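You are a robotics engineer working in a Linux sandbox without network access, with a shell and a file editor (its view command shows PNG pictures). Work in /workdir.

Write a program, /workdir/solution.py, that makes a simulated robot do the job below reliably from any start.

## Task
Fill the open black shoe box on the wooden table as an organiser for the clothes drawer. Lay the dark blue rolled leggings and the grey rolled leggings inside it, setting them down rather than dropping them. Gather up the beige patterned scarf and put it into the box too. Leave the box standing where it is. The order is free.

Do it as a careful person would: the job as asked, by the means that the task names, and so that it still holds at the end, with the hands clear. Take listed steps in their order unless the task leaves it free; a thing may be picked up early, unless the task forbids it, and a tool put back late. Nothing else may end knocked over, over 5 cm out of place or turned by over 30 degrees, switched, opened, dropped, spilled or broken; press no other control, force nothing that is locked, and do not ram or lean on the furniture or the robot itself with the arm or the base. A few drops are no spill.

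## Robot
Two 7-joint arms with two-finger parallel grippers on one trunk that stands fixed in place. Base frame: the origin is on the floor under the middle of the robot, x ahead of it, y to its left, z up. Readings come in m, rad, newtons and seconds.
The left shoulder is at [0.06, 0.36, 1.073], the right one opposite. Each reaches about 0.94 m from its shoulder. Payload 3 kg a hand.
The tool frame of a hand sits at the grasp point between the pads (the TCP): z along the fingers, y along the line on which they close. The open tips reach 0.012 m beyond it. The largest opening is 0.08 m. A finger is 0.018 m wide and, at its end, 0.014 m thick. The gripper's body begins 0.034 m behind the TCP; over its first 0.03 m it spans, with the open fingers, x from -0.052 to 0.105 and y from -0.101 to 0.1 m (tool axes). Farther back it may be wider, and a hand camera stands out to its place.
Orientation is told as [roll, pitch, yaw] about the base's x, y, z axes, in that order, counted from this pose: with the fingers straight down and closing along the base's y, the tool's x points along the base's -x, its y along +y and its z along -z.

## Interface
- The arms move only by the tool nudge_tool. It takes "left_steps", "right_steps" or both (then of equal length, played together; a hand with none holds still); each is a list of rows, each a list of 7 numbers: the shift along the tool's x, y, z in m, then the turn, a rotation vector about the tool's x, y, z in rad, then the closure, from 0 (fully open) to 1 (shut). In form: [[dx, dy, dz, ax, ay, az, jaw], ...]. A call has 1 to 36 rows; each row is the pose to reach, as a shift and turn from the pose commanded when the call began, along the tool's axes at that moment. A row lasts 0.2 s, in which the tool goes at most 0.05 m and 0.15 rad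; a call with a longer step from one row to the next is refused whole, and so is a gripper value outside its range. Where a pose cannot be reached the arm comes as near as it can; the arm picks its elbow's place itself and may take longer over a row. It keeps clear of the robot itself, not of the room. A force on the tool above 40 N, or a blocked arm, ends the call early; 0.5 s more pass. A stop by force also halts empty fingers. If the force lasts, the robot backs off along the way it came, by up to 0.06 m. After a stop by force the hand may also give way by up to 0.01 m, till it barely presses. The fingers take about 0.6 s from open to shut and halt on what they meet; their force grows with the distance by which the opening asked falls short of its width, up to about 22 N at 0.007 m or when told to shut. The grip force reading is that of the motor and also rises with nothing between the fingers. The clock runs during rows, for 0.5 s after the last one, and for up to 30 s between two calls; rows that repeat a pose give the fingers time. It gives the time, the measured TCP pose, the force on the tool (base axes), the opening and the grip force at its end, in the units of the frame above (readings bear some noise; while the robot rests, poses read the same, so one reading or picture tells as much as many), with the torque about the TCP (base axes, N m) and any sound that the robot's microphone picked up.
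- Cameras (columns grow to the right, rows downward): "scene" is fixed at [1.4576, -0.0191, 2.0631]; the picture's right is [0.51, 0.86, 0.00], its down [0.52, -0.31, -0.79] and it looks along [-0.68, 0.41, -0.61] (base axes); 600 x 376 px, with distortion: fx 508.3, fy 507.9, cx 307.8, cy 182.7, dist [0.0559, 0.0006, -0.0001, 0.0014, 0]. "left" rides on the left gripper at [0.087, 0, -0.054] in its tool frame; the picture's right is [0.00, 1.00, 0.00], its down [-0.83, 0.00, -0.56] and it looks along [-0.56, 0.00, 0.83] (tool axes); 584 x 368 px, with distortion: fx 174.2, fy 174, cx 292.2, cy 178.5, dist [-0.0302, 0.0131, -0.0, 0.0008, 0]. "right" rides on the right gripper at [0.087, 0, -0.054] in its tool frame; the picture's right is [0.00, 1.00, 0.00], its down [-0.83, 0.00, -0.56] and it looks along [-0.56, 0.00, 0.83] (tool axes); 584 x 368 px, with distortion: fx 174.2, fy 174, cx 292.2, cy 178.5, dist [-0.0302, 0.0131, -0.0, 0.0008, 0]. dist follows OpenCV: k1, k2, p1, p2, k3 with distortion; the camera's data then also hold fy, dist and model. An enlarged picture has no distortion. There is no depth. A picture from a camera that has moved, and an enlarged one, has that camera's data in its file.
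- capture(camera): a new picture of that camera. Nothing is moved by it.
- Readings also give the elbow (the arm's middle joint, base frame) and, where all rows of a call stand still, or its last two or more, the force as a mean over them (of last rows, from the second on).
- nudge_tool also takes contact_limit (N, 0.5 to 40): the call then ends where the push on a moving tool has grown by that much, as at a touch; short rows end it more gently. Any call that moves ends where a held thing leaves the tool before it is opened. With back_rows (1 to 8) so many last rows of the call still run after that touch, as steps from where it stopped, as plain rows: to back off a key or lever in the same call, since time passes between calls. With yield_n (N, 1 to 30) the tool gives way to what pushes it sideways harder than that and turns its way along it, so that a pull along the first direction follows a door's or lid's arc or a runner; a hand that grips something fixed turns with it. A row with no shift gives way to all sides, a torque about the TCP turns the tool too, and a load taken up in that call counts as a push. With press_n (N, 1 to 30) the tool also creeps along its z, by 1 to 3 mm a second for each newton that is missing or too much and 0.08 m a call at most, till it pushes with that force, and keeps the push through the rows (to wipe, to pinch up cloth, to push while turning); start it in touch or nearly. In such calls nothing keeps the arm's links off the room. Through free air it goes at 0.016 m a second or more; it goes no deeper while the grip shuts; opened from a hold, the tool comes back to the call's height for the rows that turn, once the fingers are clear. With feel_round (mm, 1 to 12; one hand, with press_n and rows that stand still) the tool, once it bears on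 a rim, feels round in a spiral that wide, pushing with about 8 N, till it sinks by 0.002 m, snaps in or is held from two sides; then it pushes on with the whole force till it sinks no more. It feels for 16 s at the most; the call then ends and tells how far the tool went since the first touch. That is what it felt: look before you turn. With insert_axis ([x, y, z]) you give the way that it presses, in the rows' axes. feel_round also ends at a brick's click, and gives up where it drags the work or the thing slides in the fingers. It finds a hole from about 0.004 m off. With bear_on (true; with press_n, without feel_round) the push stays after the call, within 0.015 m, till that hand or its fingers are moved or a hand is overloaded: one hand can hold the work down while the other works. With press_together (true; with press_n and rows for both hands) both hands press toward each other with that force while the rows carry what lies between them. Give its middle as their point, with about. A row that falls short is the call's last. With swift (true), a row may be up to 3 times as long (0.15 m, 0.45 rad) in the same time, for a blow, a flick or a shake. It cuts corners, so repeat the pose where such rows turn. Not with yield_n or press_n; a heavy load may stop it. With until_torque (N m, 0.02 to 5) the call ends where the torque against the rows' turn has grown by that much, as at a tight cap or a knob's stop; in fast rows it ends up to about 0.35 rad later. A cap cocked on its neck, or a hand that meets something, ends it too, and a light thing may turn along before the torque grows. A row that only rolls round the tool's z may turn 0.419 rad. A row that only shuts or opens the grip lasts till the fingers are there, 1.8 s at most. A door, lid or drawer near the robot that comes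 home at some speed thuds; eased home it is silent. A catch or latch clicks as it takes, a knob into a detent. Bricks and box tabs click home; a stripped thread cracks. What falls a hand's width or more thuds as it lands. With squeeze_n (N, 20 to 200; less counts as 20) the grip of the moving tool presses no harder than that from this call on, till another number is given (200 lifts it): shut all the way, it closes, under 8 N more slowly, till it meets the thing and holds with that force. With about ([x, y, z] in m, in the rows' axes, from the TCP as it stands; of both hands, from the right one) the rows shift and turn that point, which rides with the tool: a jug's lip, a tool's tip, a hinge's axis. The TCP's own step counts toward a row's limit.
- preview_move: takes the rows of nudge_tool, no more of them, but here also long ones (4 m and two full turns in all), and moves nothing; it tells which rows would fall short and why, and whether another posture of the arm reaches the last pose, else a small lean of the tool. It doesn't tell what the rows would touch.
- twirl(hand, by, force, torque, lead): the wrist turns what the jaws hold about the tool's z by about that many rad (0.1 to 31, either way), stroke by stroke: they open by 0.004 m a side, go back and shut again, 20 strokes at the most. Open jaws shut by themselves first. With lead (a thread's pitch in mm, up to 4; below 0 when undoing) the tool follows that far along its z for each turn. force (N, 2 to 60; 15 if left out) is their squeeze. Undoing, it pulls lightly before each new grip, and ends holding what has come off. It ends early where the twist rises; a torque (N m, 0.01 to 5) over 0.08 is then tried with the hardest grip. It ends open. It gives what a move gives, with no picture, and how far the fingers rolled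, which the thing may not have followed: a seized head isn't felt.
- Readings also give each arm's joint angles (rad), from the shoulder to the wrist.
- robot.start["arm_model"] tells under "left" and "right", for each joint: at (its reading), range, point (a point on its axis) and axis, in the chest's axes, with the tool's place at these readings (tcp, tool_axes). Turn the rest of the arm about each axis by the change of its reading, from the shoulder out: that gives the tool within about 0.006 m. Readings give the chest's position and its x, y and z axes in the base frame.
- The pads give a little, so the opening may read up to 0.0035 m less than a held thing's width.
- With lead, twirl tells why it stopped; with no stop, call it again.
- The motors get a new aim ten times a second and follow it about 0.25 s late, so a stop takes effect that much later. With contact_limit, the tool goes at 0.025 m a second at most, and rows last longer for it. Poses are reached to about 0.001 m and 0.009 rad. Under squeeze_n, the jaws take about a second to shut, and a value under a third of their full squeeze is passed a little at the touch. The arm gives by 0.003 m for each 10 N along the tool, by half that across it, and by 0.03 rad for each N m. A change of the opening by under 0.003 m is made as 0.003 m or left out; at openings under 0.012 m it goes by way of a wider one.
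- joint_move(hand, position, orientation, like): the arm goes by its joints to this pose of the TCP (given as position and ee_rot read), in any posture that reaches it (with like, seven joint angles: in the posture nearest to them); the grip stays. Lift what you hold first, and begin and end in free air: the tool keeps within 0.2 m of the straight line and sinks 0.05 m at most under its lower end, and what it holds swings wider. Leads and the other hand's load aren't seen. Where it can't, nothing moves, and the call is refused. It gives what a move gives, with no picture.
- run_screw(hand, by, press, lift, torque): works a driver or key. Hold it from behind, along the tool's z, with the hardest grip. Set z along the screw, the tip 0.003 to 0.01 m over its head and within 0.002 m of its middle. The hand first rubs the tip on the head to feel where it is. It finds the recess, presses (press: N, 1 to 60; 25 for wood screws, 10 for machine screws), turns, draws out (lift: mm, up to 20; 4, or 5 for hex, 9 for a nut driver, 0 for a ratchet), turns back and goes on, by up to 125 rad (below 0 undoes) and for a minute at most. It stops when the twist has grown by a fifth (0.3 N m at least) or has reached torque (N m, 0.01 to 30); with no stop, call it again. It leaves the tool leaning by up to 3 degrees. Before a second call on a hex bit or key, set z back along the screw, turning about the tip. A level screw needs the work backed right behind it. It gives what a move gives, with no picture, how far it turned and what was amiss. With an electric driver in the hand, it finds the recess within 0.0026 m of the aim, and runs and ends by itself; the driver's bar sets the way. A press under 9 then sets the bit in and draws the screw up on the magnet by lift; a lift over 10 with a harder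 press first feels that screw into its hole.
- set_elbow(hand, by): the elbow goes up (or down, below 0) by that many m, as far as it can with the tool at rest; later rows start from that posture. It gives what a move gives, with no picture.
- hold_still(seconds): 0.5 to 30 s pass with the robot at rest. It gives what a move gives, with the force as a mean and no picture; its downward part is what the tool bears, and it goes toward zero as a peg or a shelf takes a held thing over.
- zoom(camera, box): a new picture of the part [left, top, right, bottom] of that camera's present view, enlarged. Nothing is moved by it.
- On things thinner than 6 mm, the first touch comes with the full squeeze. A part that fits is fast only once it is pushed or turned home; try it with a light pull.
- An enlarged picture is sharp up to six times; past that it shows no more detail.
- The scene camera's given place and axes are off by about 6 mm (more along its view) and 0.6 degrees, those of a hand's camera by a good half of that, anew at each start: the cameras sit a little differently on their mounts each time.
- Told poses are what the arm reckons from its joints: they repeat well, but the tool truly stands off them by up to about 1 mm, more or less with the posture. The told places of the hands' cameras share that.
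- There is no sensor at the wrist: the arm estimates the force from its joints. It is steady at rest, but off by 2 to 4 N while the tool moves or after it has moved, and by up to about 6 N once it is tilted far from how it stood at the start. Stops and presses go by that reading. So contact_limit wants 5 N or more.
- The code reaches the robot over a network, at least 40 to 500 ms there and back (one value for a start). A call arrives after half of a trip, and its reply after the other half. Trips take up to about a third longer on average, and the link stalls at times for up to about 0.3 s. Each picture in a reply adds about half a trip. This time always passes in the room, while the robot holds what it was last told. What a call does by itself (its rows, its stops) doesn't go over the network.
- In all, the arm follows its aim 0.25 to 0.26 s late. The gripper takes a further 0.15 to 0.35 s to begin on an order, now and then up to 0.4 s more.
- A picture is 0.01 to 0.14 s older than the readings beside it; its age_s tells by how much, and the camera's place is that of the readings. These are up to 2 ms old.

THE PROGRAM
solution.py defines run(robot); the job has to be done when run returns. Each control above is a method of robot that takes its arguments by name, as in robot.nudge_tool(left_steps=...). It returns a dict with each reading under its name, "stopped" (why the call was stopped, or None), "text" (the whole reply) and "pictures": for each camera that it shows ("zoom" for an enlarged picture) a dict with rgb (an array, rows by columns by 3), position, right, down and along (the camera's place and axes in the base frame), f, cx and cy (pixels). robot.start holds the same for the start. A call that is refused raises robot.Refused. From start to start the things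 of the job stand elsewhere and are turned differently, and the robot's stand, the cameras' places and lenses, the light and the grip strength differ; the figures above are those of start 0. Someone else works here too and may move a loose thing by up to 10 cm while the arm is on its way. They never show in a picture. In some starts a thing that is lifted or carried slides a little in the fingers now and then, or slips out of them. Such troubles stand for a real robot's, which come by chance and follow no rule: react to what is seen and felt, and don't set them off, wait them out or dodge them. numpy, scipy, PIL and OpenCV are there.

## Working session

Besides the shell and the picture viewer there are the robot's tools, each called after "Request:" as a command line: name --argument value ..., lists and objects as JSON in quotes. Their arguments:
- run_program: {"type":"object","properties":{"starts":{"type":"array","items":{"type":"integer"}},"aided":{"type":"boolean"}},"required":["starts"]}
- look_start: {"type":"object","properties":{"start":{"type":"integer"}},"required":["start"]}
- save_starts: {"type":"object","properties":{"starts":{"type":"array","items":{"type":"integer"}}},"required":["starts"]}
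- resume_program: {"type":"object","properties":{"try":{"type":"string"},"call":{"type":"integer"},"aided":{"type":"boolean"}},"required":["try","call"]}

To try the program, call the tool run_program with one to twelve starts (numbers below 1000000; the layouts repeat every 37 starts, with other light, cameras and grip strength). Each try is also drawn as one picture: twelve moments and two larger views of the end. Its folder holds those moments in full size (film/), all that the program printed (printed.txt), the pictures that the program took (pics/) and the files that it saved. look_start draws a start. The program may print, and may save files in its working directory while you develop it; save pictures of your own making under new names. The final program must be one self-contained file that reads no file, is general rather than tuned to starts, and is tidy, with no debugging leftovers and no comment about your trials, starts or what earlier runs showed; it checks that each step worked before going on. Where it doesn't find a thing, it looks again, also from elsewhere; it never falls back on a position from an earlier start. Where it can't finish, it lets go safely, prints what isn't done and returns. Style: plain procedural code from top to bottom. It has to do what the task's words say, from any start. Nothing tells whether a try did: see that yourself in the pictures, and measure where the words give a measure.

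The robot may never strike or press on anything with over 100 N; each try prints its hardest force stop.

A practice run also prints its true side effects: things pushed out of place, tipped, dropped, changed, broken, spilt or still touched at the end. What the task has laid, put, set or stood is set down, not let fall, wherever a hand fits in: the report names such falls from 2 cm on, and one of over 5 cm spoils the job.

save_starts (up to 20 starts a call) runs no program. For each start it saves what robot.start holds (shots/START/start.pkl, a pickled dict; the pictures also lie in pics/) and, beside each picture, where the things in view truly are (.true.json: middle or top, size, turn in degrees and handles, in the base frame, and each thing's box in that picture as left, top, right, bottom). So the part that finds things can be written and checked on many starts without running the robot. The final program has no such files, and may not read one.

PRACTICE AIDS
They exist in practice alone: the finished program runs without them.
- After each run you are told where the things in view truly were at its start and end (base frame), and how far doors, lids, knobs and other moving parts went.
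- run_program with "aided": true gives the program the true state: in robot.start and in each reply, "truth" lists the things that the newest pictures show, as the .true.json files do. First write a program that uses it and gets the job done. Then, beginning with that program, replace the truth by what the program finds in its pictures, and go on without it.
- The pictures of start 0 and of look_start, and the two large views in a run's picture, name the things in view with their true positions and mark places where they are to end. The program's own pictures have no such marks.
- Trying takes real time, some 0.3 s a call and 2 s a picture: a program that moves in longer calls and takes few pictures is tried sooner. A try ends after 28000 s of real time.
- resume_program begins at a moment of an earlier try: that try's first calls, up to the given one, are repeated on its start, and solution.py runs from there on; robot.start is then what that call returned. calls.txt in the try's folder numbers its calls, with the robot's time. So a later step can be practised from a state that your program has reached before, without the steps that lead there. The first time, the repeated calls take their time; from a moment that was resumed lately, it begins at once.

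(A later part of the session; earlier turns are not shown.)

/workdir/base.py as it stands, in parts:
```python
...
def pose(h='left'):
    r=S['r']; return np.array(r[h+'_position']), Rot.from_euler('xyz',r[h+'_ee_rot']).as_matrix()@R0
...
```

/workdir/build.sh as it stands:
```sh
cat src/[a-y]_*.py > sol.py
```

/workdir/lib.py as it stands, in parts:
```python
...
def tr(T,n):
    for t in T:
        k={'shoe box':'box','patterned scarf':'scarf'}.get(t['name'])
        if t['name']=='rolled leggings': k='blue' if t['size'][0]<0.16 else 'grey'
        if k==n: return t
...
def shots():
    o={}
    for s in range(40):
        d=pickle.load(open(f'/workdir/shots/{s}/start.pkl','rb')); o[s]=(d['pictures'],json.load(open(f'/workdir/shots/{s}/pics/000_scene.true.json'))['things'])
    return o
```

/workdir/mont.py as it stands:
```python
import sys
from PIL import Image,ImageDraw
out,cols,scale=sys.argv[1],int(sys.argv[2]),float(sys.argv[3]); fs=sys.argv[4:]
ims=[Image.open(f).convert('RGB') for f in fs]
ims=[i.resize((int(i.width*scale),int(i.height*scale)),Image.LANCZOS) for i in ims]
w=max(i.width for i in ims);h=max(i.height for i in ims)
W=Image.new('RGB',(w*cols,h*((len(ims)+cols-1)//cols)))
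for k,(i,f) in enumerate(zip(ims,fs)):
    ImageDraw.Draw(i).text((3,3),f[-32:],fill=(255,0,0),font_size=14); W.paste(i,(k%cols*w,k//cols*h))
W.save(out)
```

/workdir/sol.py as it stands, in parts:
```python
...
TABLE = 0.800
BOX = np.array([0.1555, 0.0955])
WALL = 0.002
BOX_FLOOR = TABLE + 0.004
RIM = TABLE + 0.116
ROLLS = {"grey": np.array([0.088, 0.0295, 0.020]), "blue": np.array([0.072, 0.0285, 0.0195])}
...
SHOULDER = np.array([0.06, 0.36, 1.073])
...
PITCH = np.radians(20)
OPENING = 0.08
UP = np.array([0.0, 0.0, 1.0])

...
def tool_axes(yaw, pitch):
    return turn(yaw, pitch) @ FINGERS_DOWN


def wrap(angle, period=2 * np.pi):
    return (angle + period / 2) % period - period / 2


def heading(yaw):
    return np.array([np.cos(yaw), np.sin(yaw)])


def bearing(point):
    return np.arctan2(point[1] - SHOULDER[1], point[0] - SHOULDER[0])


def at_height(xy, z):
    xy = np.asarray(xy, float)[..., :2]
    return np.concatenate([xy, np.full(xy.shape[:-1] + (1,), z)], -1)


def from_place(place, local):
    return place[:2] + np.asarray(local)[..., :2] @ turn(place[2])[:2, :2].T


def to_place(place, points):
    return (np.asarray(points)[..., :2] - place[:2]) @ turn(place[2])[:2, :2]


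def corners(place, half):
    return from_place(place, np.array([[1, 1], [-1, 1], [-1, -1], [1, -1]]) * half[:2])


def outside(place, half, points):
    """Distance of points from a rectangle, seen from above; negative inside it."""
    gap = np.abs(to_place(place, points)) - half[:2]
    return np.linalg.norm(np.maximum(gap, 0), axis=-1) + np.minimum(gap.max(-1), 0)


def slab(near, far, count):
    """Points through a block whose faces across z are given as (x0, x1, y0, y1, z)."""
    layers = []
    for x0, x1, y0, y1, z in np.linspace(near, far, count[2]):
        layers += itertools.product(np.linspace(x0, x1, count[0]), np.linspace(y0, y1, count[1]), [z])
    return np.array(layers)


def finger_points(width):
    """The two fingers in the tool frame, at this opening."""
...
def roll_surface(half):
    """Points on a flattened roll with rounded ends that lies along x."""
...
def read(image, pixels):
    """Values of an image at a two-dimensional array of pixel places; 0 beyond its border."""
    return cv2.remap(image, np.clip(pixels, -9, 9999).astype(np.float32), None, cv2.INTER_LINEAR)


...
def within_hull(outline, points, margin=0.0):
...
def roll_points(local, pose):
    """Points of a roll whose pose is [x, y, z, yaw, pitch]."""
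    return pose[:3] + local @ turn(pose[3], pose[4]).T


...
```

View /workdir/start0/pics/000_scene.png

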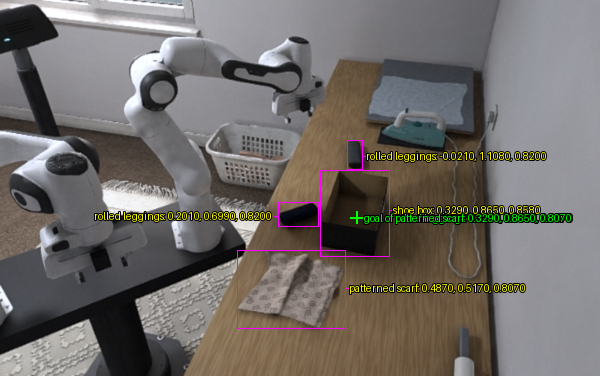

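View /workdir/runs/004_start0/film.png

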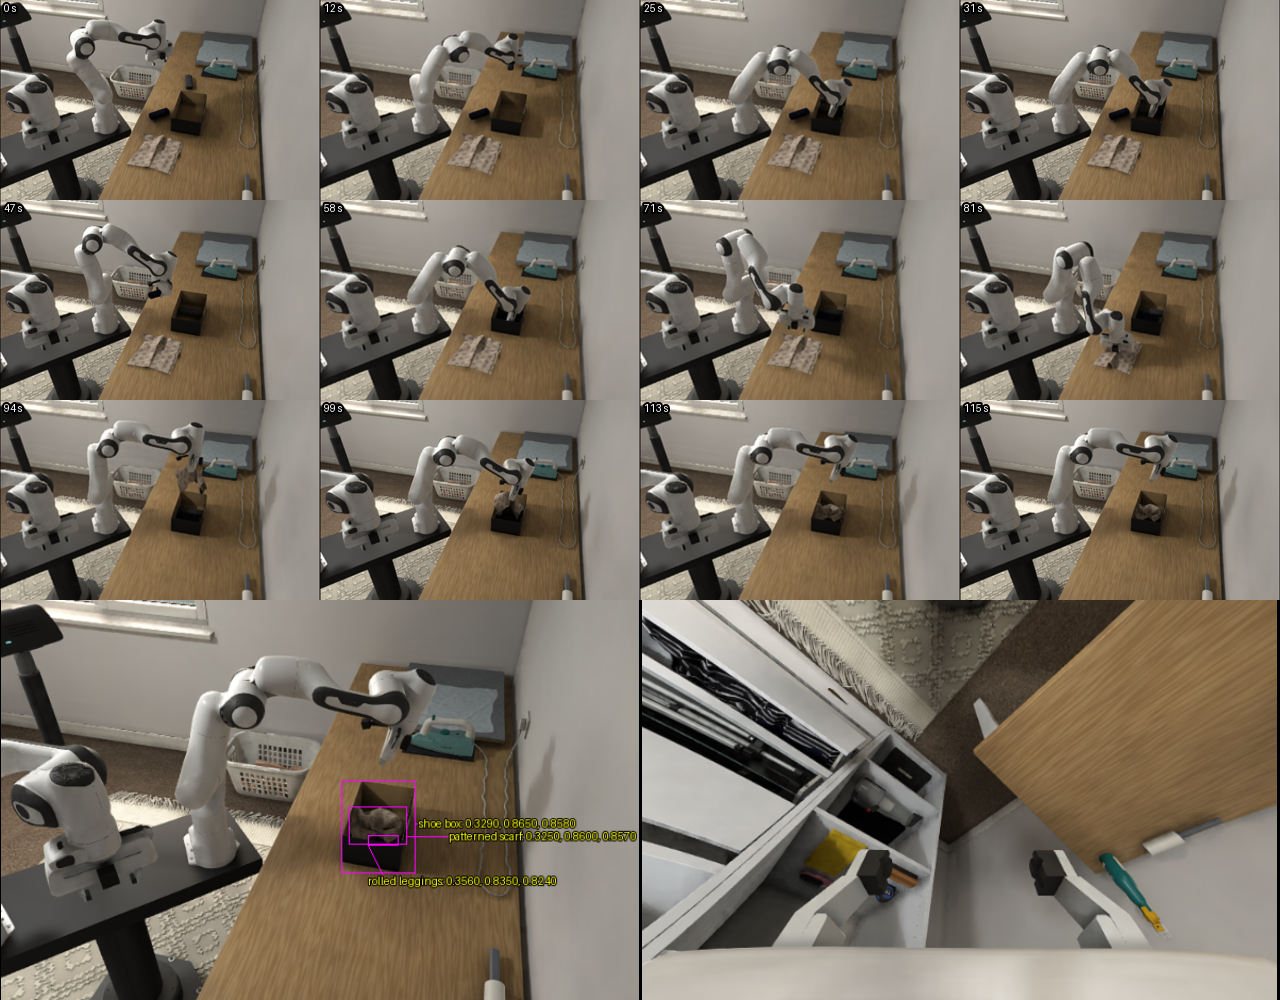

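```bash
cd /workdir && python mont.py pics/a.png 4 0.75 runs/004_start0/{r0_1_left,r0_2_left,r0_3_left,r0_4_left,r1_3_left,r1_4_left,s0_left,s2_left,s3_zoom,s4_zoom,s5_left,s6_zoom,s7_zoom,s8_zoom,s9_zoom,sa_left}.png; cat summ.py | head -30
```

```text
import pickle,json,numpy as np,glob
from PIL import Image,ImageDraw
for s in range(40):
    d=pickle.load(open(f'shots/{s}/start.pkl','rb'))
    t=json.load(open(f'shots/{s}/pics/000_scene.true.json'))['things']
    print(s,'L',d['left_position'],d['left_ee_rot'],'R',d['right_position'],'cam',d['pictures']['scene']['position'],d['chest position'])
    for x in t:
        print('    ',x['name'],x['centre'],x.get('size'),x.get('yaw'),x.get('foot_top_z'),x.get('top_z'),x.get('lies_open'))
for cam in ['scene','left']:
  for k in range(0,40,12):
    W=Image.new('RGB',(1800,4*376))
    for i,s in enumerate(range(k,min(40,k+12))):
        d=pickle.load(open(f'shots/{s}/start.pkl','rb'))
        im=Image.fromarray(d['pictures'][cam]['rgb']); ImageDraw.Draw(im).text((5,5),str(s),fill=(255,0,0),font_size=24)
        W.paste(im,(i%3*600,i//3*376))
    W.save(f'pics/m_{cam}_{k}.png')
```

View /workdir/pics/a.png

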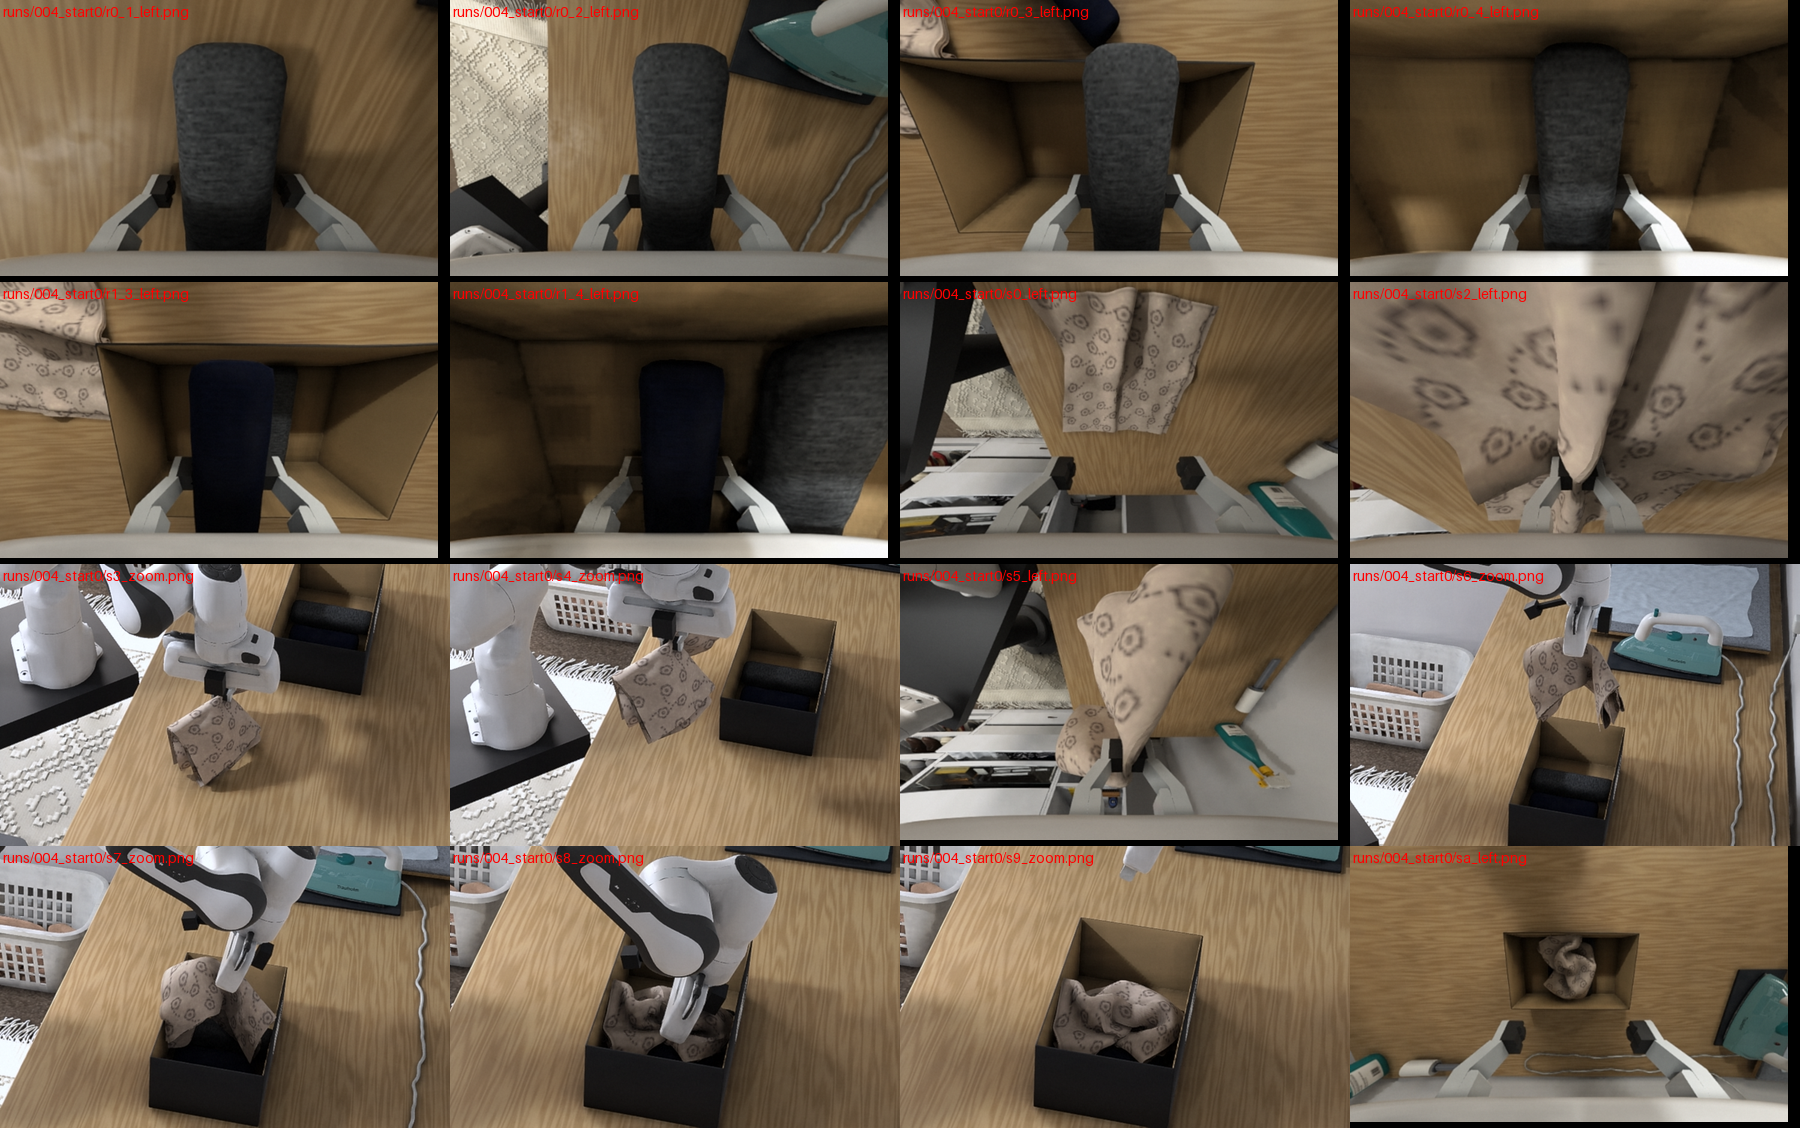

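```bash
cd /workdir && grep '^go' runs/004_start0/printed.txt | cut -c1-200 | head -30; python - <<'E'
from lib import *
from sol import *
for s,(p,T) in shots().items():
    if s>36: break
    b=tr(T,'box'); box=np.array([*b['centre'][:2],np.radians(b['yaw'])]); o=f"{s} box {np.round(box[:2],2)} {b['yaw']:.0f} |"
    for n in ['blue','grey']:
        t=tr(T,n); pl=np.array([*t['centre'][:2],np.radians(t['yaw'])]); pts=roll_points(roll_surface(ROLLS[n]),np.array([*pl[:2],0.82,pl[2],0]))
        across=lambda q:(q[0]+q[1])/2**.5
        o+=f" {n} d{outside(box,BOX,pl[None])[0]:.3f} gap{outside(box,BOX,pts).min():.3f} a{np.degrees(wrap(pl[2]-box[2],np.pi)):.0f} edge{across(pl):.2f} |"
    print(o, 'boxacross %.2f'%across(box))
E
```

```text
go [-0.021  1.108  1.   ] -> [-0.0204, 1.1076, 1.0005] [-0.007, 0.344, -0.557] [0.7, -1.0, -0.7] 0.08 0.1 None 2.8 []
go [-0.021  1.108  0.82 ] -> [-0.0213, 1.1096, 0.8184] [0.003, 0.352, -0.559] [0.6, 1.6, -1.0] 0.08 0.0 None 5.6 []
go [-0.021  1.108  1.   ] -> [-0.0214, 1.1076, 1.0006] [0.002, 0.353, -0.564] [0.7, -0.4, -3.2] 0.0485 19.8 None 11.5 []
go [0.2993 0.8947 0.96  ] -> [0.2996, 0.8965, 0.9609] [0.002, 0.349, 0.791] [-1.1, 0.6, -2.9] 0.0484 19.6 None 17.0 []
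go [0.2993 0.8947 0.815 ] -> [0.3, 0.8949, 0.8285] [-0.003, 0.349, 0.782] [1.1, 0.3, -2.1] 0.0485 19.8 stopped in row 4 (left hand): the force on the tool changed by as much as was asked; the commande
go [0.2993 0.8947 1.    ] -> [0.2995, 0.8941, 0.9997] [-0.004, 0.347, 0.782] [-1.3, -0.3, -2.0] 0.0684 0.0 None 33.1 []
go [0.201 0.699 1.   ] -> [0.2011, 0.6979, 0.9995] [0.002, 0.347, 1.524] [-0.3, 1.1, 1.0] 0.08 0.1 None 37.9 []
go [0.201 0.699 0.82 ] -> [0.2009, 0.6999, 0.8204] [0.002, 0.351, 1.522] [0.1, -0.5, 0.2] 0.08 0.1 None 40.5 []
go [0.201 0.699 1.   ] -> [0.2003, 0.6991, 1.0001] [-0.006, 0.345, 1.52] [-1.4, 0.4, -2.2] 0.0463 21.0 None 45.6 []
go [0.3587 0.8353 0.96  ] -> [0.3591, 0.8351, 0.9589] [-0.004, 0.349, 0.788] [0.3, -0.2, -0.6] 0.0463 21.6 None 49.5 []
go [0.3587 0.8353 0.815 ] -> [0.3576, 0.8352, 0.8242] [0.0, 0.353, 0.784] [0.1, -0.3, 1.2] 0.0463 22.0 stopped in row 4 (left hand): the force on the tool changed by as much as was asked; the commande
go [0.3587 0.8353 1.    ] -> [0.3592, 0.835, 1.0002] [0.002, 0.351, 0.785] [1.2, 0.1, -2.1] 0.0683 0.1 None 64.6 []
go [0.487 0.517 1.   ] -> [0.4863, 0.5165, 1.0004] [-0.002, 0.002, -0.787] [-1.7, 1.3, 1.3] 0.08 0.1 None 70.8 []
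go [0.487 0.517 0.85 ] -> [0.4875, 0.5176, 0.8498] [-0.004, 0.002, -0.784] [-0.7, -0.4, 0.1] 0.08 0.1 None 73.3 []
go [0.487 0.517 0.81 ] -> [0.4873, 0.5173, 0.8165] [0.005, -0.005, -0.784] [-1.6, 1.2, 2.8] 0.08 0.1 stopped in row 1 (left hand): the force on the tool changed by as much as was asked; the commanded 
go [0.487 0.517 0.95 ] -> [0.4867, 0.5163, 0.9475] [0.0, -0.003, -0.784] [-0.4, -0.6, -2.9] 0.0058 14.3 None 84.0 []
go [0.487 0.517 1.2  ] -> [0.4874, 0.5168, 1.2006] [0.002, 0.003, -0.784] [-1.1, -0.1, -1.4] 0.0058 14.6 None 87.7 []
go [0.329 0.865 1.2  ] -> [0.3301, 0.8653, 1.1995] [0.002, -0.003, 0.78] [-1.4, 1.0, -2.4] 0.0058 14.1 None 93.7 []
go [0.329 0.865 1.   ] -> [0.3289, 0.8643, 1.0005] [0.004, 0.346, 0.785] [-0.4, 1.4, 0.0] 0.0058 14.7 None 98.0 []
go [0.329 0.865 0.86 ] -> [0.3303, 0.8641, 0.8663] [0.0, 0.354, 0.783] [-0.9, -0.6, 1.1] 0.0058 14.3 stopped in row 4 (left hand): the force on the tool changed by as much as was asked; the commanded 
go [0.329 0.865 1.15 ] -> [0.3288, 0.8653, 1.149] [0.002, 0.349, 0.789] [-1.8, -0.3, -2.0] 0.08 0.1 None 112.8 []
0 box [0.33 0.86] 135 | blue d0.112 gap0.044 a-48 edge0.64 | grey d0.264 gap0.173 a13 edge0.77 | boxacross 0.84
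1 box [0.38 0.91] 33 | blue d0.093 gap0.064 a-2 edge0.92 | grey d0.163 gap0.104 a-71 edge0.64 | boxacross 0.91
2 box [0.36 0.82] 55 | blue d0.102 gap0.048 a-27 edge0.74 | grey d0.277 gap0.187 a81 edge0.75 | boxacross 0.84
3 box [0.48 0.93] -113 | blue d0.138 gap0.114 a78 edge0.69 | grey d0.282 gap0.191 a-61 edge0.66 | boxacross 1.00
4 box [0.21 0.68] 46 | blue d0.148 gap0.073 a-79 edge0.63 | grey d0.360 gap0.288 a37 edge0.75 | boxacross 0.63
5 box [0.43 0.75] -136 | blue d0.134 gap0.060 a86 edge0.92 | grey d0.355 gap0.274 a-47 edge0.81 | boxacross 0.83
6 box [0.52 0.9 ] 65 | blue d0.140 gap0.077 a-38 edge0.88 | grey d0.482 gap0.407 a40 edge0.75 | boxacross 1.00
7 box [0.5  0.82] -168 | blue d0.082 gap0.068 a13 edge0.89 | grey d0.363 gap0.273 a-24 edge0.71 | boxacross 0.93
8 box [0.41 0.77] -146 | blue d0.166 gap0.094 a-89 edge0.93 | grey d0.287 gap0.197 a78 edge0.79 | boxacross 0.83
9 box [0.44 0.83] 29 | blue d0.128 gap0.100 a31 edge0.72 | grey d0.305 gap0.247 a-9 edge0.75 | boxacross 0.90
10 box [0.57 0.85] -57 | blue d0.158 gap0.083 a-74 edge0.79 | grey d0.362 gap0.272 a48 edge0.69 | boxacross 1.01
11 box [0.36 0.75] -142 | blue d0.105 gap0.076 a-1 edge0.78 | grey d0.256 gap0.171 a55 edge0.79 | boxacross 0.79
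12 box [0.34 0.9 ] -115 | blue d0.204 gap0.145 a-34 edge0.63 | grey d0.160 gap0.097 a-28 edge0.89 | boxacross 0.87
13 box [0.45 0.84] -145 | blue d0.119 gap0.109 a41 edge0.71 | grey d0.391 gap0.314 a47 edge0.84 | boxacross 0.91
14 box [0.47 0.83] 44 | blue d0.145 gap0.108 a9 edge0.98 | grey d0.396 gap0.354 a-11 edge0.79 | boxacross 0.92
15 box [0.28 0.71] -135 | blue d0.105 gap0.044 a35 edge0.76 | grey d0.322 gap0.236 a58 edge0.76 | boxacross 0.70
16 box [0.5  0.78] 19 | blue d0.265 gap0.193 a-56 edge0.79 | grey d0.403 gap0.362 a14 edge0.79 | boxacross 0.91
17 box [0.43 0.82] -142 | blue d0.159 gap0.096 a39 edge0.86 | grey d0.325 gap0.234 a-78 edge0.81 | boxacross 0.88
18 box [0.5  0.83] 38 | blue d0.270 gap0.202 a77 edge0.72 | grey d0.464 gap0.373 a83 edge0.79 | boxacross 0.94
19 box [0.36 1.03] -18 | blue d0.106 gap0.031 a84 edge0.72 | grey d0.205 gap0.136 a57 edge0.81 | boxacross 0.99
20 box [0.37 0.71] 148 | blue d0.148 gap0.083 a42 edge0.98 | grey d0.136 gap0.047 a-1 edge0.71 | boxacross 0.77
21 box [0.37 0.74] -128 | blue d0.175 gap0.122 a26 edge0.90 | grey d0.358 gap0.283 a-40 edge0.76 | boxacross 0.79
22 box [0.46 0.8 ] -134 | blue d0.077 gap0.051 a3 edge0.77 | grey d0.383 gap0.292 a-76 edge0.76 | boxacross 0.89
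23 box [0.32 0.74] -135 | blue d0.107 gap0.072 a8 edge0.64 | grey d0.253 gap0.179 a39 edge0.90 | boxacross 0.75
24 box [0.45 0.78] 40 | blue d0.193 gap0.120 a-87 edge0.86 | grey d0.352 gap0.261 a-70 edge0.71 | boxacross 0.87
25 box [0.39 0.88] -135 | blue d0.069 gap0.027 a-14 edge0.95 | grey d0.175 gap0.137 a-7 edge0.78 | boxacross 0.90
26 box [0.4  1.01] 160 | blue d0.104 gap0.029 a65 edge0.75 | grey d0.169 gap0.078 a-20 edge0.80 | boxacross 1.00
27 box [0.56 0.86] 117 | blue d0.175 gap0.131 a-16 edge0.73 | grey d0.409 gap0.334 a-86 edge0.76 | boxacross 1.00
28 box [0.44 0.81] -136 | blue d0.066 gap0.024 a14 edge0.85 | grey d0.312 gap0.269 a12 edge0.79 | boxacross 0.88
29 box [0.42 0.76] 56 | blue d0.076 gap0.036 a11 edge0.96 | grey d0.407 gap0.332 a40 edge0.79 | boxacross 0.83
30 box [0.29 0.85] -122 | blue d0.114 gap0.039 a-66 edge0.82 | grey d0.306 gap0.246 a25 edge0.78 | boxacross 0.81
31 box [0.53 0.82] 128 | blue d0.139 gap0.087 a-76 edge0.79 | grey d0.359 gap0.293 a-22 edge0.73 | boxacross 0.96
32 box [0.32 0.74] -135 | blue d0.112 gap0.037 a-79 edge0.86 | grey d0.257 gap0.168 a87 edge0.68 | boxacross 0.75
33 box [0.36 0.82] 40 | blue d0.109 gap0.060 a22 edge0.90 | grey d0.356 gap0.278 a44 edge0.80 | boxacross 0.83
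34 box [0.2  0.76] -114 | blue d0.156 gap0.104 a-25 edge0.61 | grey d0.274 gap0.184 a83 edge0.77 | boxacross 0.68
35 box [0.48 0.8 ] 43 | blue d0.097 gap0.024 a87 edge0.80 | grey d0.397 gap0.323 a39 edge0.81 | boxacross 0.91
36 box [0.4  0.87] -154 | blue d0.234 gap0.193 a15 edge0.71 | grey d0.133 gap0.042 a-3 edge0.67 | boxacross 0.89
```

```bash
cd /workdir && cat >> src/b_geom.py <<'E'


def hand_points(width):
    """The gripper with its camera and wrist, in the tool frame."""
    return np.vstack([*finger_points(width),
                      slab((-0.019, 0.019, -0.101, 0.101, -0.034), (-0.03, 0.032, -0.101, 0.101, -0.105), (3, 23, 6)),
                      slab((0.085, 0.098, -0.014, 0.014, -0.051), (0.07, 0.111, -0.014, 0.014, -0.07), (2, 3, 3)),
                      slab((0.07, 0.111, -0.014, 0.014, -0.07), (0.03, 0.088, -0.014, 0.014, -0.092), (3, 3, 3)),
                      slab((-0.052, -0.03, -0.014, 0.014, -0.046), (-0.052, -0.03, -0.014, 0.014, -0.083), (2, 3, 4)),
                      slab((-0.044, 0.044, -0.03, 0.03, -0.11), (-0.044, 0.044, -0.03, 0.03, -0.16), (2, 5, 5)),
                      slab((-0.025, 0.025, -0.088, 0.044, -0.11), (-0.025, 0.025, -0.088, 0.044, -0.16), (3, 9, 3))])


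def clearance(points, sideways, top):
    """The least distance of points from an upright obstacle, given how far each is beside it."""
    above = points[:, 2] - top
    return np.where((sideways > 0) & (above > 0), np.hypot(sideways, above), np.maximum(sideways, above)).min()


def room_to_box(box, points, within):
    beside = -outside(box, BOX - 2 * WALL, points) if within else outside(box, BOX, points)
    return clearance(points, beside, RIM)


def room_to_rolls(rolls, points):
    """rolls maps names to places. Their shoulders are round, so a slightly smaller block stands for each."""
    return min([clearance(points, outside(place, ROLLS[name] - 0.004, points), TABLE + 0.036)
                for name, place in rolls.items()], default=1.0)


def stretch(position, yaw, pitch):
    """The distance that upper arm and forearm have to span for this pose."""
    fingers = tool_axes(yaw, pitch)[:, 2]
    wrist = position - 0.207 * fingers - SHOULDER
    along = wrist @ fingers
    return np.hypot(along, np.linalg.norm(wrist - along * fingers) - 0.088)


def wrist_yaw(yaw, position):
    """The same yaw, counted so that it lies nearest to the middle of the last joint's range."""
    middle = bearing(position) + WRIST_MIDDLE
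    return middle + wrap(yaw - middle)


def strain(position, yaw, pitch):
    """0 for a comfortable pose, 1 at the limit of the arm's reach or of its last joint."""
    span = stretch(position, yaw, pitch)
    twist = abs(wrap(yaw - bearing(position) - WRIST_MIDDLE))
    return max(0, (span - 0.62) / 0.085, (0.3 - span) / 0.08, (twist - 1.9) / 0.7)
E
python - <<'E'
import re
s=open('/workdir/src/a_head.py').read()
s=s.replace('''OPENING = 0.08
''','''WRIST_MIDDLE = np.radians(-45)
OPENING = 0.08
GRIP_HEIGHT = TABLE + 0.02
SLOT = 0.042
''')
open('/workdir/src/a_head.py','w').write(s)
E
cat > src/f_plan.py <<'E'


# ---------------------------------------------------------------- planning

def in_box(box, place):
    return outside(box, BOX, place[None])[0] < 0


def plan_grip(name, place, box, others):
    """The best grip on a roll that also suits setting it into the box, as (room, position, yaw, pitch), or None."""
    hand = hand_points(OPENING)
    best, best_score = None, -np.inf
    for flip, (pitch, shift) in itertools.product((0, np.pi), GRIPS[name]):
        yaw = wrist_yaw(place[2] + flip, place)
        position = at_height(place[:2] + shift * heading(yaw), GRIP_HEIGHT + 0.004 * in_box(box, place))
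        points = position + hand @ tool_axes(yaw, np.radians(pitch)).T
        room = min(room_to_box(box, points, in_box(box, place)), room_to_rolls(others, points) + 0.004)
        effort = strain(position, yaw, np.radians(pitch))
        score = min(room, 0.016) - 0.15 * abs(shift) - 0.0001 * abs(pitch - 20) - 0.004 * effort
        if room > 0.005 and effort < 1 and score > best_score:
            best, best_score = (room, position, yaw, np.radians(pitch)), score
    return best


def plan_drag(name, place, box, others, table):
    """How the fingertips can draw a roll clear of the box, as (position, yaw, pitch, opening, travel), or None."""
    half, options = ROLLS[name], []
    outline = from_place(place, roll_surface(half))
    for side, skew, aside, lean, depth in itertools.product((1, -1), np.radians([0, -15, 15, -35, 35]),
                                                            (0, -0.025, 0.025), (30, 15), (0, 0.008, 0.016, 0.028)):
        yaw = wrist_yaw(place[2] + side * np.pi / 2 + skew, place)
        width = 0.05 if skew == 0 and aside == 0 else 0.0
        way = -heading(yaw)
        middle = from_place(place, [aside, 0])
        back = (half[1] + 0.019 - depth) / np.cos(skew)
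        position = at_height(middle - back * way, TABLE + 0.028)
        cost = abs(skew) + 8 * abs(aside) + 40 * depth + 0.005 * (30 - lean)
        options.append((cost + 0.3 * strain(position, yaw, -np.radians(lean)), position, yaw, -np.radians(lean), width))
    for _, position, yaw, pitch, width in sorted(options, key=lambda option: option[0]):
        way = -heading(yaw)
        hand = position + hand_points(width) @ tool_axes(yaw, pitch).T
        if strain(position, yaw, pitch) > 1 or min(room_to_box(box, hand, False), room_to_rolls(others, hand)) < 0.005:
            continue
        grip_room = 0
        for travel in np.arange(0.02, 0.09, 0.01):
            moved = place + np.append(travel * way, 0)
            swept = np.vstack([hand, at_height(outline, GRIP_HEIGHT)]) + at_height(travel * way, 0)
            if (min(room_to_box(box, swept, False), room_to_rolls(others, swept)) < 0.005
                    or not within_hull(table, corners(moved, half * [0.5, 1, 1]), 0.01).all()):
                break
            grip = plan_grip(name, moved, box, others)
            if grip and grip_room < 0.025:
                grip_room, distance = grip[0], travel
        if grip_room:
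            return position, yaw, pitch, width, distance + 0.008
    return None


def plan_set_down(name, held, box, others):
    """Where the hand is to let go of a roll, as (position, yaw, pitch), or None.

    held is the roll's surface in the tool frame. It is laid across the box, beside what is there."""
    hand = hand_points(OPENING - 0.012)
    ends = held[len(held) // 2:].mean(0) - held[:len(held) // 2].mean(0)
    best, best_score = None, -np.inf
    for pitch in np.radians(np.arange(0, 27, 2.5)):
        axis = tool_axes(0, pitch) @ ends / np.linalg.norm(ends)
        for flip, slot in itertools.product((1, -1), (-SLOT, SLOT, 0)):
            yaw = wrist_yaw(box[2] + flip * np.pi / 2 - wrap(np.arctan2(axis[1], axis[0]), np.pi), box)
            roll, body = held @ tool_axes(yaw, pitch).T, hand @ tool_axes(yaw, pitch).T
            for across in np.linspace(-1, 1, 9) * (BOX[1] - ROLLS[name][0] - 2 * WALL):
                position = at_height(from_place(box, [slot, across]) - roll[:, :2].mean(0), BOX_FLOOR - roll[:, 2].min())
                room = min(room_to_box(box, position + body, True), room_to_box(box, position + roll, True) * 2.5)
                beside = room_to_rolls(others, position + np.vstack([body, roll, (roll + roll.mean(0)) / 2,
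                                                                     roll.mean(0)]))
                effort = strain(position, yaw, pitch)
                score = (min(room, 0.012) + min(beside, 0) - 0.03 * abs(axis[2]) - 0.003 * effort
                         - 0.01 * (slot == 0) - 0.02 * abs(across))
                if room > 0.002 and abs(axis[2]) < 0.45 and effort < 1 and score > best_score:
                    best, best_score = (position, yaw, pitch), score
    return best
E
python - <<'E'
s=open('/workdir/src/a_head.py').read()
s+='''
# Grips with which a roll fits into the box along with the hand: (pitch in degrees, shift from the roll's middle).
GRIPS = {"grey": [(20, 0.0), (15, 0.008), (10, 0.016), (0, 0.028)],
         "blue": [(20, 0.0), (20, -0.015), (20, 0.015), (10, 0.0), (10, 0.015), (10, 0.028), (0, 0.015), (0, 0.028)]}
'''
open('/workdir/src/a_head.py','w').write(s)
E
sh build.sh; cat > t7.py <<'E'
from lib import *
from sol import *
import time
def plc(t): return np.array([*t['centre'][:2],np.radians(t['yaw'])])
tab=np.array([[a+b,a-b] for a,b in [(0.59,-1.2),(1.25,-1.2),(1.25,0.6),(0.59,0.6)]])/2**.5
if __name__=='__main__':
  for s,(p,T) in shots().items():
    if s>36: break
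    box=plc(tr(T,'box')); pl={n:plc(tr(T,n)) for n in ROLLS}; o=f'{s}:'; inb={}
    for n in ROLLS:
        oth={k:v for k,v in pl.items() if k!=n}; t0=time.time()
        g=plan_grip(n,pl[n],box,oth)
        if g is None:
            d=plan_drag(n,pl[n],box,oth,tab)
            o+=f' {n} DRAG '+(str((np.round(to_place(pl[n],d[0]),3),round(np.degrees(wrap(d[1]-pl[n][2]-np.pi/2,np.pi))),round(np.degrees(d[2])),d[3],round(d[4],3))) if d else 'NONE')
            g=(0,at_height(pl[n],GRIP_HEIGHT),pl[n][2],PITCH)
        else: o+=f' {n} room {g[0]*1000:.0f} p{np.degrees(g[3]):.0f} s{np.linalg.norm(g[1][:2]-pl[n][:2])*1000:.0f} e{strain(*g[1:]):.1f}'
        held=(roll_points(roll_surface(ROLLS[n]),np.array([*pl[n][:2],GRIP_HEIGHT,pl[n][2],0]))-g[1])@tool_axes(*g[2:])
        q=plan_set_down(n,held,box,inb)
        if q is None: o+=' NOSET'; continue
        c=q[0]+tool_axes(*q[1:])@held.mean(0); inb[n]=np.array([*c[:2],q[1]])
        o+=f' -> {np.round(to_place(box,c)*1000)} p{np.degrees(q[2]):.0f} r{room_to_box(box,q[0]+hand_points(0.068)@tool_axes(*q[1:]).T,True)*1000:.0f} e{strain(*q):.1f} {time.time()-t0:.1f}s |'
    print(o)
E
python t7.py
```

```text
0: grey room 168 p20 s0 e0.1 -> [-42.   0.] p20 r8 e0.0 0.1s | blue room 31 p10 s0 e0.6 -> [ 42. -15.] p10 r8 e0.0 0.2s |
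1: grey room 43 p20 s0 e0.0 -> [-42.  -0.] p20 r8 e0.0 0.1s | blue DRAG (array([0.   , 0.048]), 0, -15, 0.05, np.float64(0.048)) -> [42.  0.] p20 r8 e0.0 0.2s |
2: grey room 87 p20 s0 e0.0 -> [42. -0.] p20 r9 e0.0 0.1s | blue DRAG (array([ 0.   , -0.047]), 0, -15, 0.05, np.float64(0.088)) -> [-42.   0.] p20 r9 e0.0 0.2s |
3: grey room 125 p20 s0 e0.0 -> [42. -0.] p20 r8 e0.0 0.1s | blue room 38 p20 s0 e0.0 -> [-42.  -0.] p20 r8 e0.7 0.2s |
4: grey room 118 p10 s16 e0.9 -> [42.  0.] p10 r8 e0.1 0.1s | blue room 59 p20 s0 e0.0 -> [-42.   0.] p20 r8 e0.5 0.2s |
5: grey room 113 p20 s0 e0.0 -> [-42.  -0.] p20 r8 e0.0 0.1s | blue room 47 p20 s0 e0.0 -> [42.  0.] p20 r8 e0.0 0.2s |
6: grey room 187 p20 s0 e0.5 -> [-42.  -0.] p20 r8 e0.0 0.1s | blue room 21 p20 s0 e0.0 -> [42.  0.] p20 r8 e0.8 0.2s |
7: grey room 176 p20 s0 e0.0 -> [-42.  -0.] p20 r8 e0.0 0.1s | blue DRAG (array([-0.   ,  0.047]), 0, -30, 0.05, np.float64(0.058)) -> [42.  0.] p20 r8 e0.0 0.2s |
8: grey room 57 p20 s0 e0.0 -> [42.  0.] p20 r8 e0.0 0.1s | blue room 76 p20 s0 e0.0 -> [-42.  -0.] p20 r8 e0.0 0.2s |
9: grey room 60 p20 s0 e0.0 -> [42.  0.] p20 r8 e0.0 0.1s | blue room 23 p20 s0 e0.0 -> [-42.  -0.] p20 r8 e0.0 0.2s |
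10: grey room 160 p20 s0 e0.0 -> [42.  0.] p20 r8 e0.8 0.1s | blue room 68 p20 s0 e0.0 -> [-42.  -5.] p20 r8 e1.0 0.2s |
11: grey room 73 p20 s0 e0.2 -> [-42.   0.] p20 r9 e0.0 0.1s | blue DRAG (array([ 0.   , -0.047]), 0, -15, 0.05, np.float64(0.048)) -> [42. -0.] p20 r8 e0.0 0.2s |
12: grey room 41 p10 s16 e1.0 -> [42.  0.] p10 r9 e0.0 0.1s | blue room 85 p20 s0 e0.0 -> [-42.  -0.] p20 r8 e0.0 0.2s |
13: grey room 164 p20 s0 e0.9 -> [-42.   0.] p20 r8 e0.0 0.1s | blue room 18 p20 s0 e0.0 -> [42.  0.] p20 r8 e0.0 0.2s |
14: grey room 167 p20 s0 e0.7 -> [-42.  -0.] p20 r8 e0.0 0.1s | blue room 43 p10 s0 e0.8 -> [ 42. -15.] p10 r8 e0.0 0.2s |
15: grey room 82 p20 s0 e0.4 -> [-42.  -0.] p20 r8 e0.0 0.1s | blue room 18 p20 s0 e0.0 -> [42. -0.] p20 r8 e0.3 0.2s |
16: grey room 8 p20 s0 e0.7 -> [-42.   0.] p20 r8 e0.0 0.1s | blue room 78 p20 s0 e0.0 -> [42.  0.] p20 r8 e0.0 0.2s |
17: grey room 91 p20 s0 e0.0 -> [-42.  -0.] p20 r9 e0.0 0.1s | blue room 18 p10 s0 e0.0 -> [42. 15.] p10 r8 e0.0 0.2s |
18: grey room 87 p20 s0 e0.1 -> [-42.   0.] p20 r8 e0.0 0.1s | blue room 92 p20 s0 e0.0 -> [42. -0.] p20 r8 e0.0 0.2s |
19: grey room 85 p0 s28 e0.9 -> [42. -0.] p0 r8 e0.4 0.1s | blue room 18 p20 s0 e0.0 -> [-42.   0.] p20 r8 e0.6 0.2s |
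20: grey room 50 p20 s0 e0.0 -> [42.  0.] p20 r8 e0.0 0.1s | blue room 64 p10 s0 e0.3 -> [-42. -15.] p10 r8 e0.0 0.2s |
21: grey room 126 p20 s0 e0.0 -> [-42.   0.] p20 r8 e0.0 0.1s | blue room 42 p10 s0 e0.3 -> [42. 15.] p10 r8 e0.0 0.2s |
22: grey room 211 p20 s0 e0.0 -> [-42.  -0.] p20 r8 e0.0 0.1s | blue DRAG (array([ 0.   , -0.047]), 0, -30, 0.05, np.float64(0.058)) -> [42.  0.] p20 r8 e0.0 0.2s |
23: grey room 134 p20 s0 e0.6 -> [42.  0.] p20 r8 e0.0 0.1s | blue room 6 p20 s0 e0.0 -> [-42.  -0.] p20 r8 e0.0 0.2s |
24: grey room 98 p20 s0 e0.0 -> [-42.   0.] p20 r8 e0.0 0.1s | blue room 63 p20 s0 e0.0 -> [42. -0.] p20 r8 e0.0 0.2s |
25: grey room 67 p20 s0 e0.0 -> [-42.  -0.] p20 r8 e0.0 0.1s | blue DRAG (array([ 0.   , -0.039]), 0, -30, 0.05, np.float64(0.078)) -> [42.  0.] p20 r8 e0.0 0.3s |
26: grey room 51 p20 s0 e0.0 -> [-42.   0.] p20 r8 e0.4 0.1s | blue room 18 p10 s0 e0.0 -> [42. 15.] p10 r8 e0.5 0.2s |
27: grey room 292 p20 s0 e0.5 -> [-42.  -0.] p20 r8 e0.7 0.1s | blue room 76 p20 s0 e0.0 -> [42.  5.] p20 r8 e0.9 0.2s |
28: grey room 134 p20 s0 e0.3 -> [-42.  -0.] p20 r8 e0.0 0.1s | blue DRAG (array([ 0.025, -0.04 ]), 0, -30, 0.0, np.float64(0.078)) -> [42.  0.] p20 r8 e0.0 0.3s |
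29: grey room 219 p20 s0 e0.6 -> [-42.   0.] p20 r8 e0.0 0.1s | blue room 20 p20 s0 e0.8 -> [42. -0.] p20 r8 e0.0 0.2s |
30: grey room 31 p20 s0 e1.0 -> [-42.  -0.] p20 r8 e0.0 0.1s | blue room 29 p10 s0 e0.0 -> [42. 15.] p10 r8 e0.0 0.2s |
31: grey room 143 p20 s0 e0.2 -> [-42.   0.] p20 r8 e0.3 0.1s | blue room 21 p20 s0 e0.0 -> [42.  5.] p20 r8 e0.4 0.2s |
32: grey room 68 p20 s0 e0.0 -> [42.  0.] p20 r8 e0.0 0.1s | blue room 25 p20 s0 e0.0 -> [-42.  -0.] p20 r8 e0.0 0.2s |
33: grey room 151 p20 s0 e0.9 -> [42.  0.] p20 r8 e0.0 0.1s | blue room 16 p10 s15 e0.3 -> [-42.   0.] p10 r8 e0.0 0.2s |
34: grey room 100 p20 s0 e0.2 -> [-42.  -0.] p20 r8 e0.0 0.1s | blue room 37 p20 s0 e0.0 -> [42. -0.] p20 r8 e0.0 0.2s |
35: grey room 136 p20 s0 e0.8 -> [-42.  -0.] p20 r8 e0.0 0.1s | blue room 17 p20 s0 e0.0 -> [42.  0.] p20 r8 e0.0 0.2s |
36: grey room 41 p20 s0 e0.0 -> [42. -0.] p20 r9 e0.0 0.1s | blue room 42 p20 s0 e0.0 -> [-42.   0.] p20 r8 e0.0 0.2s |
```

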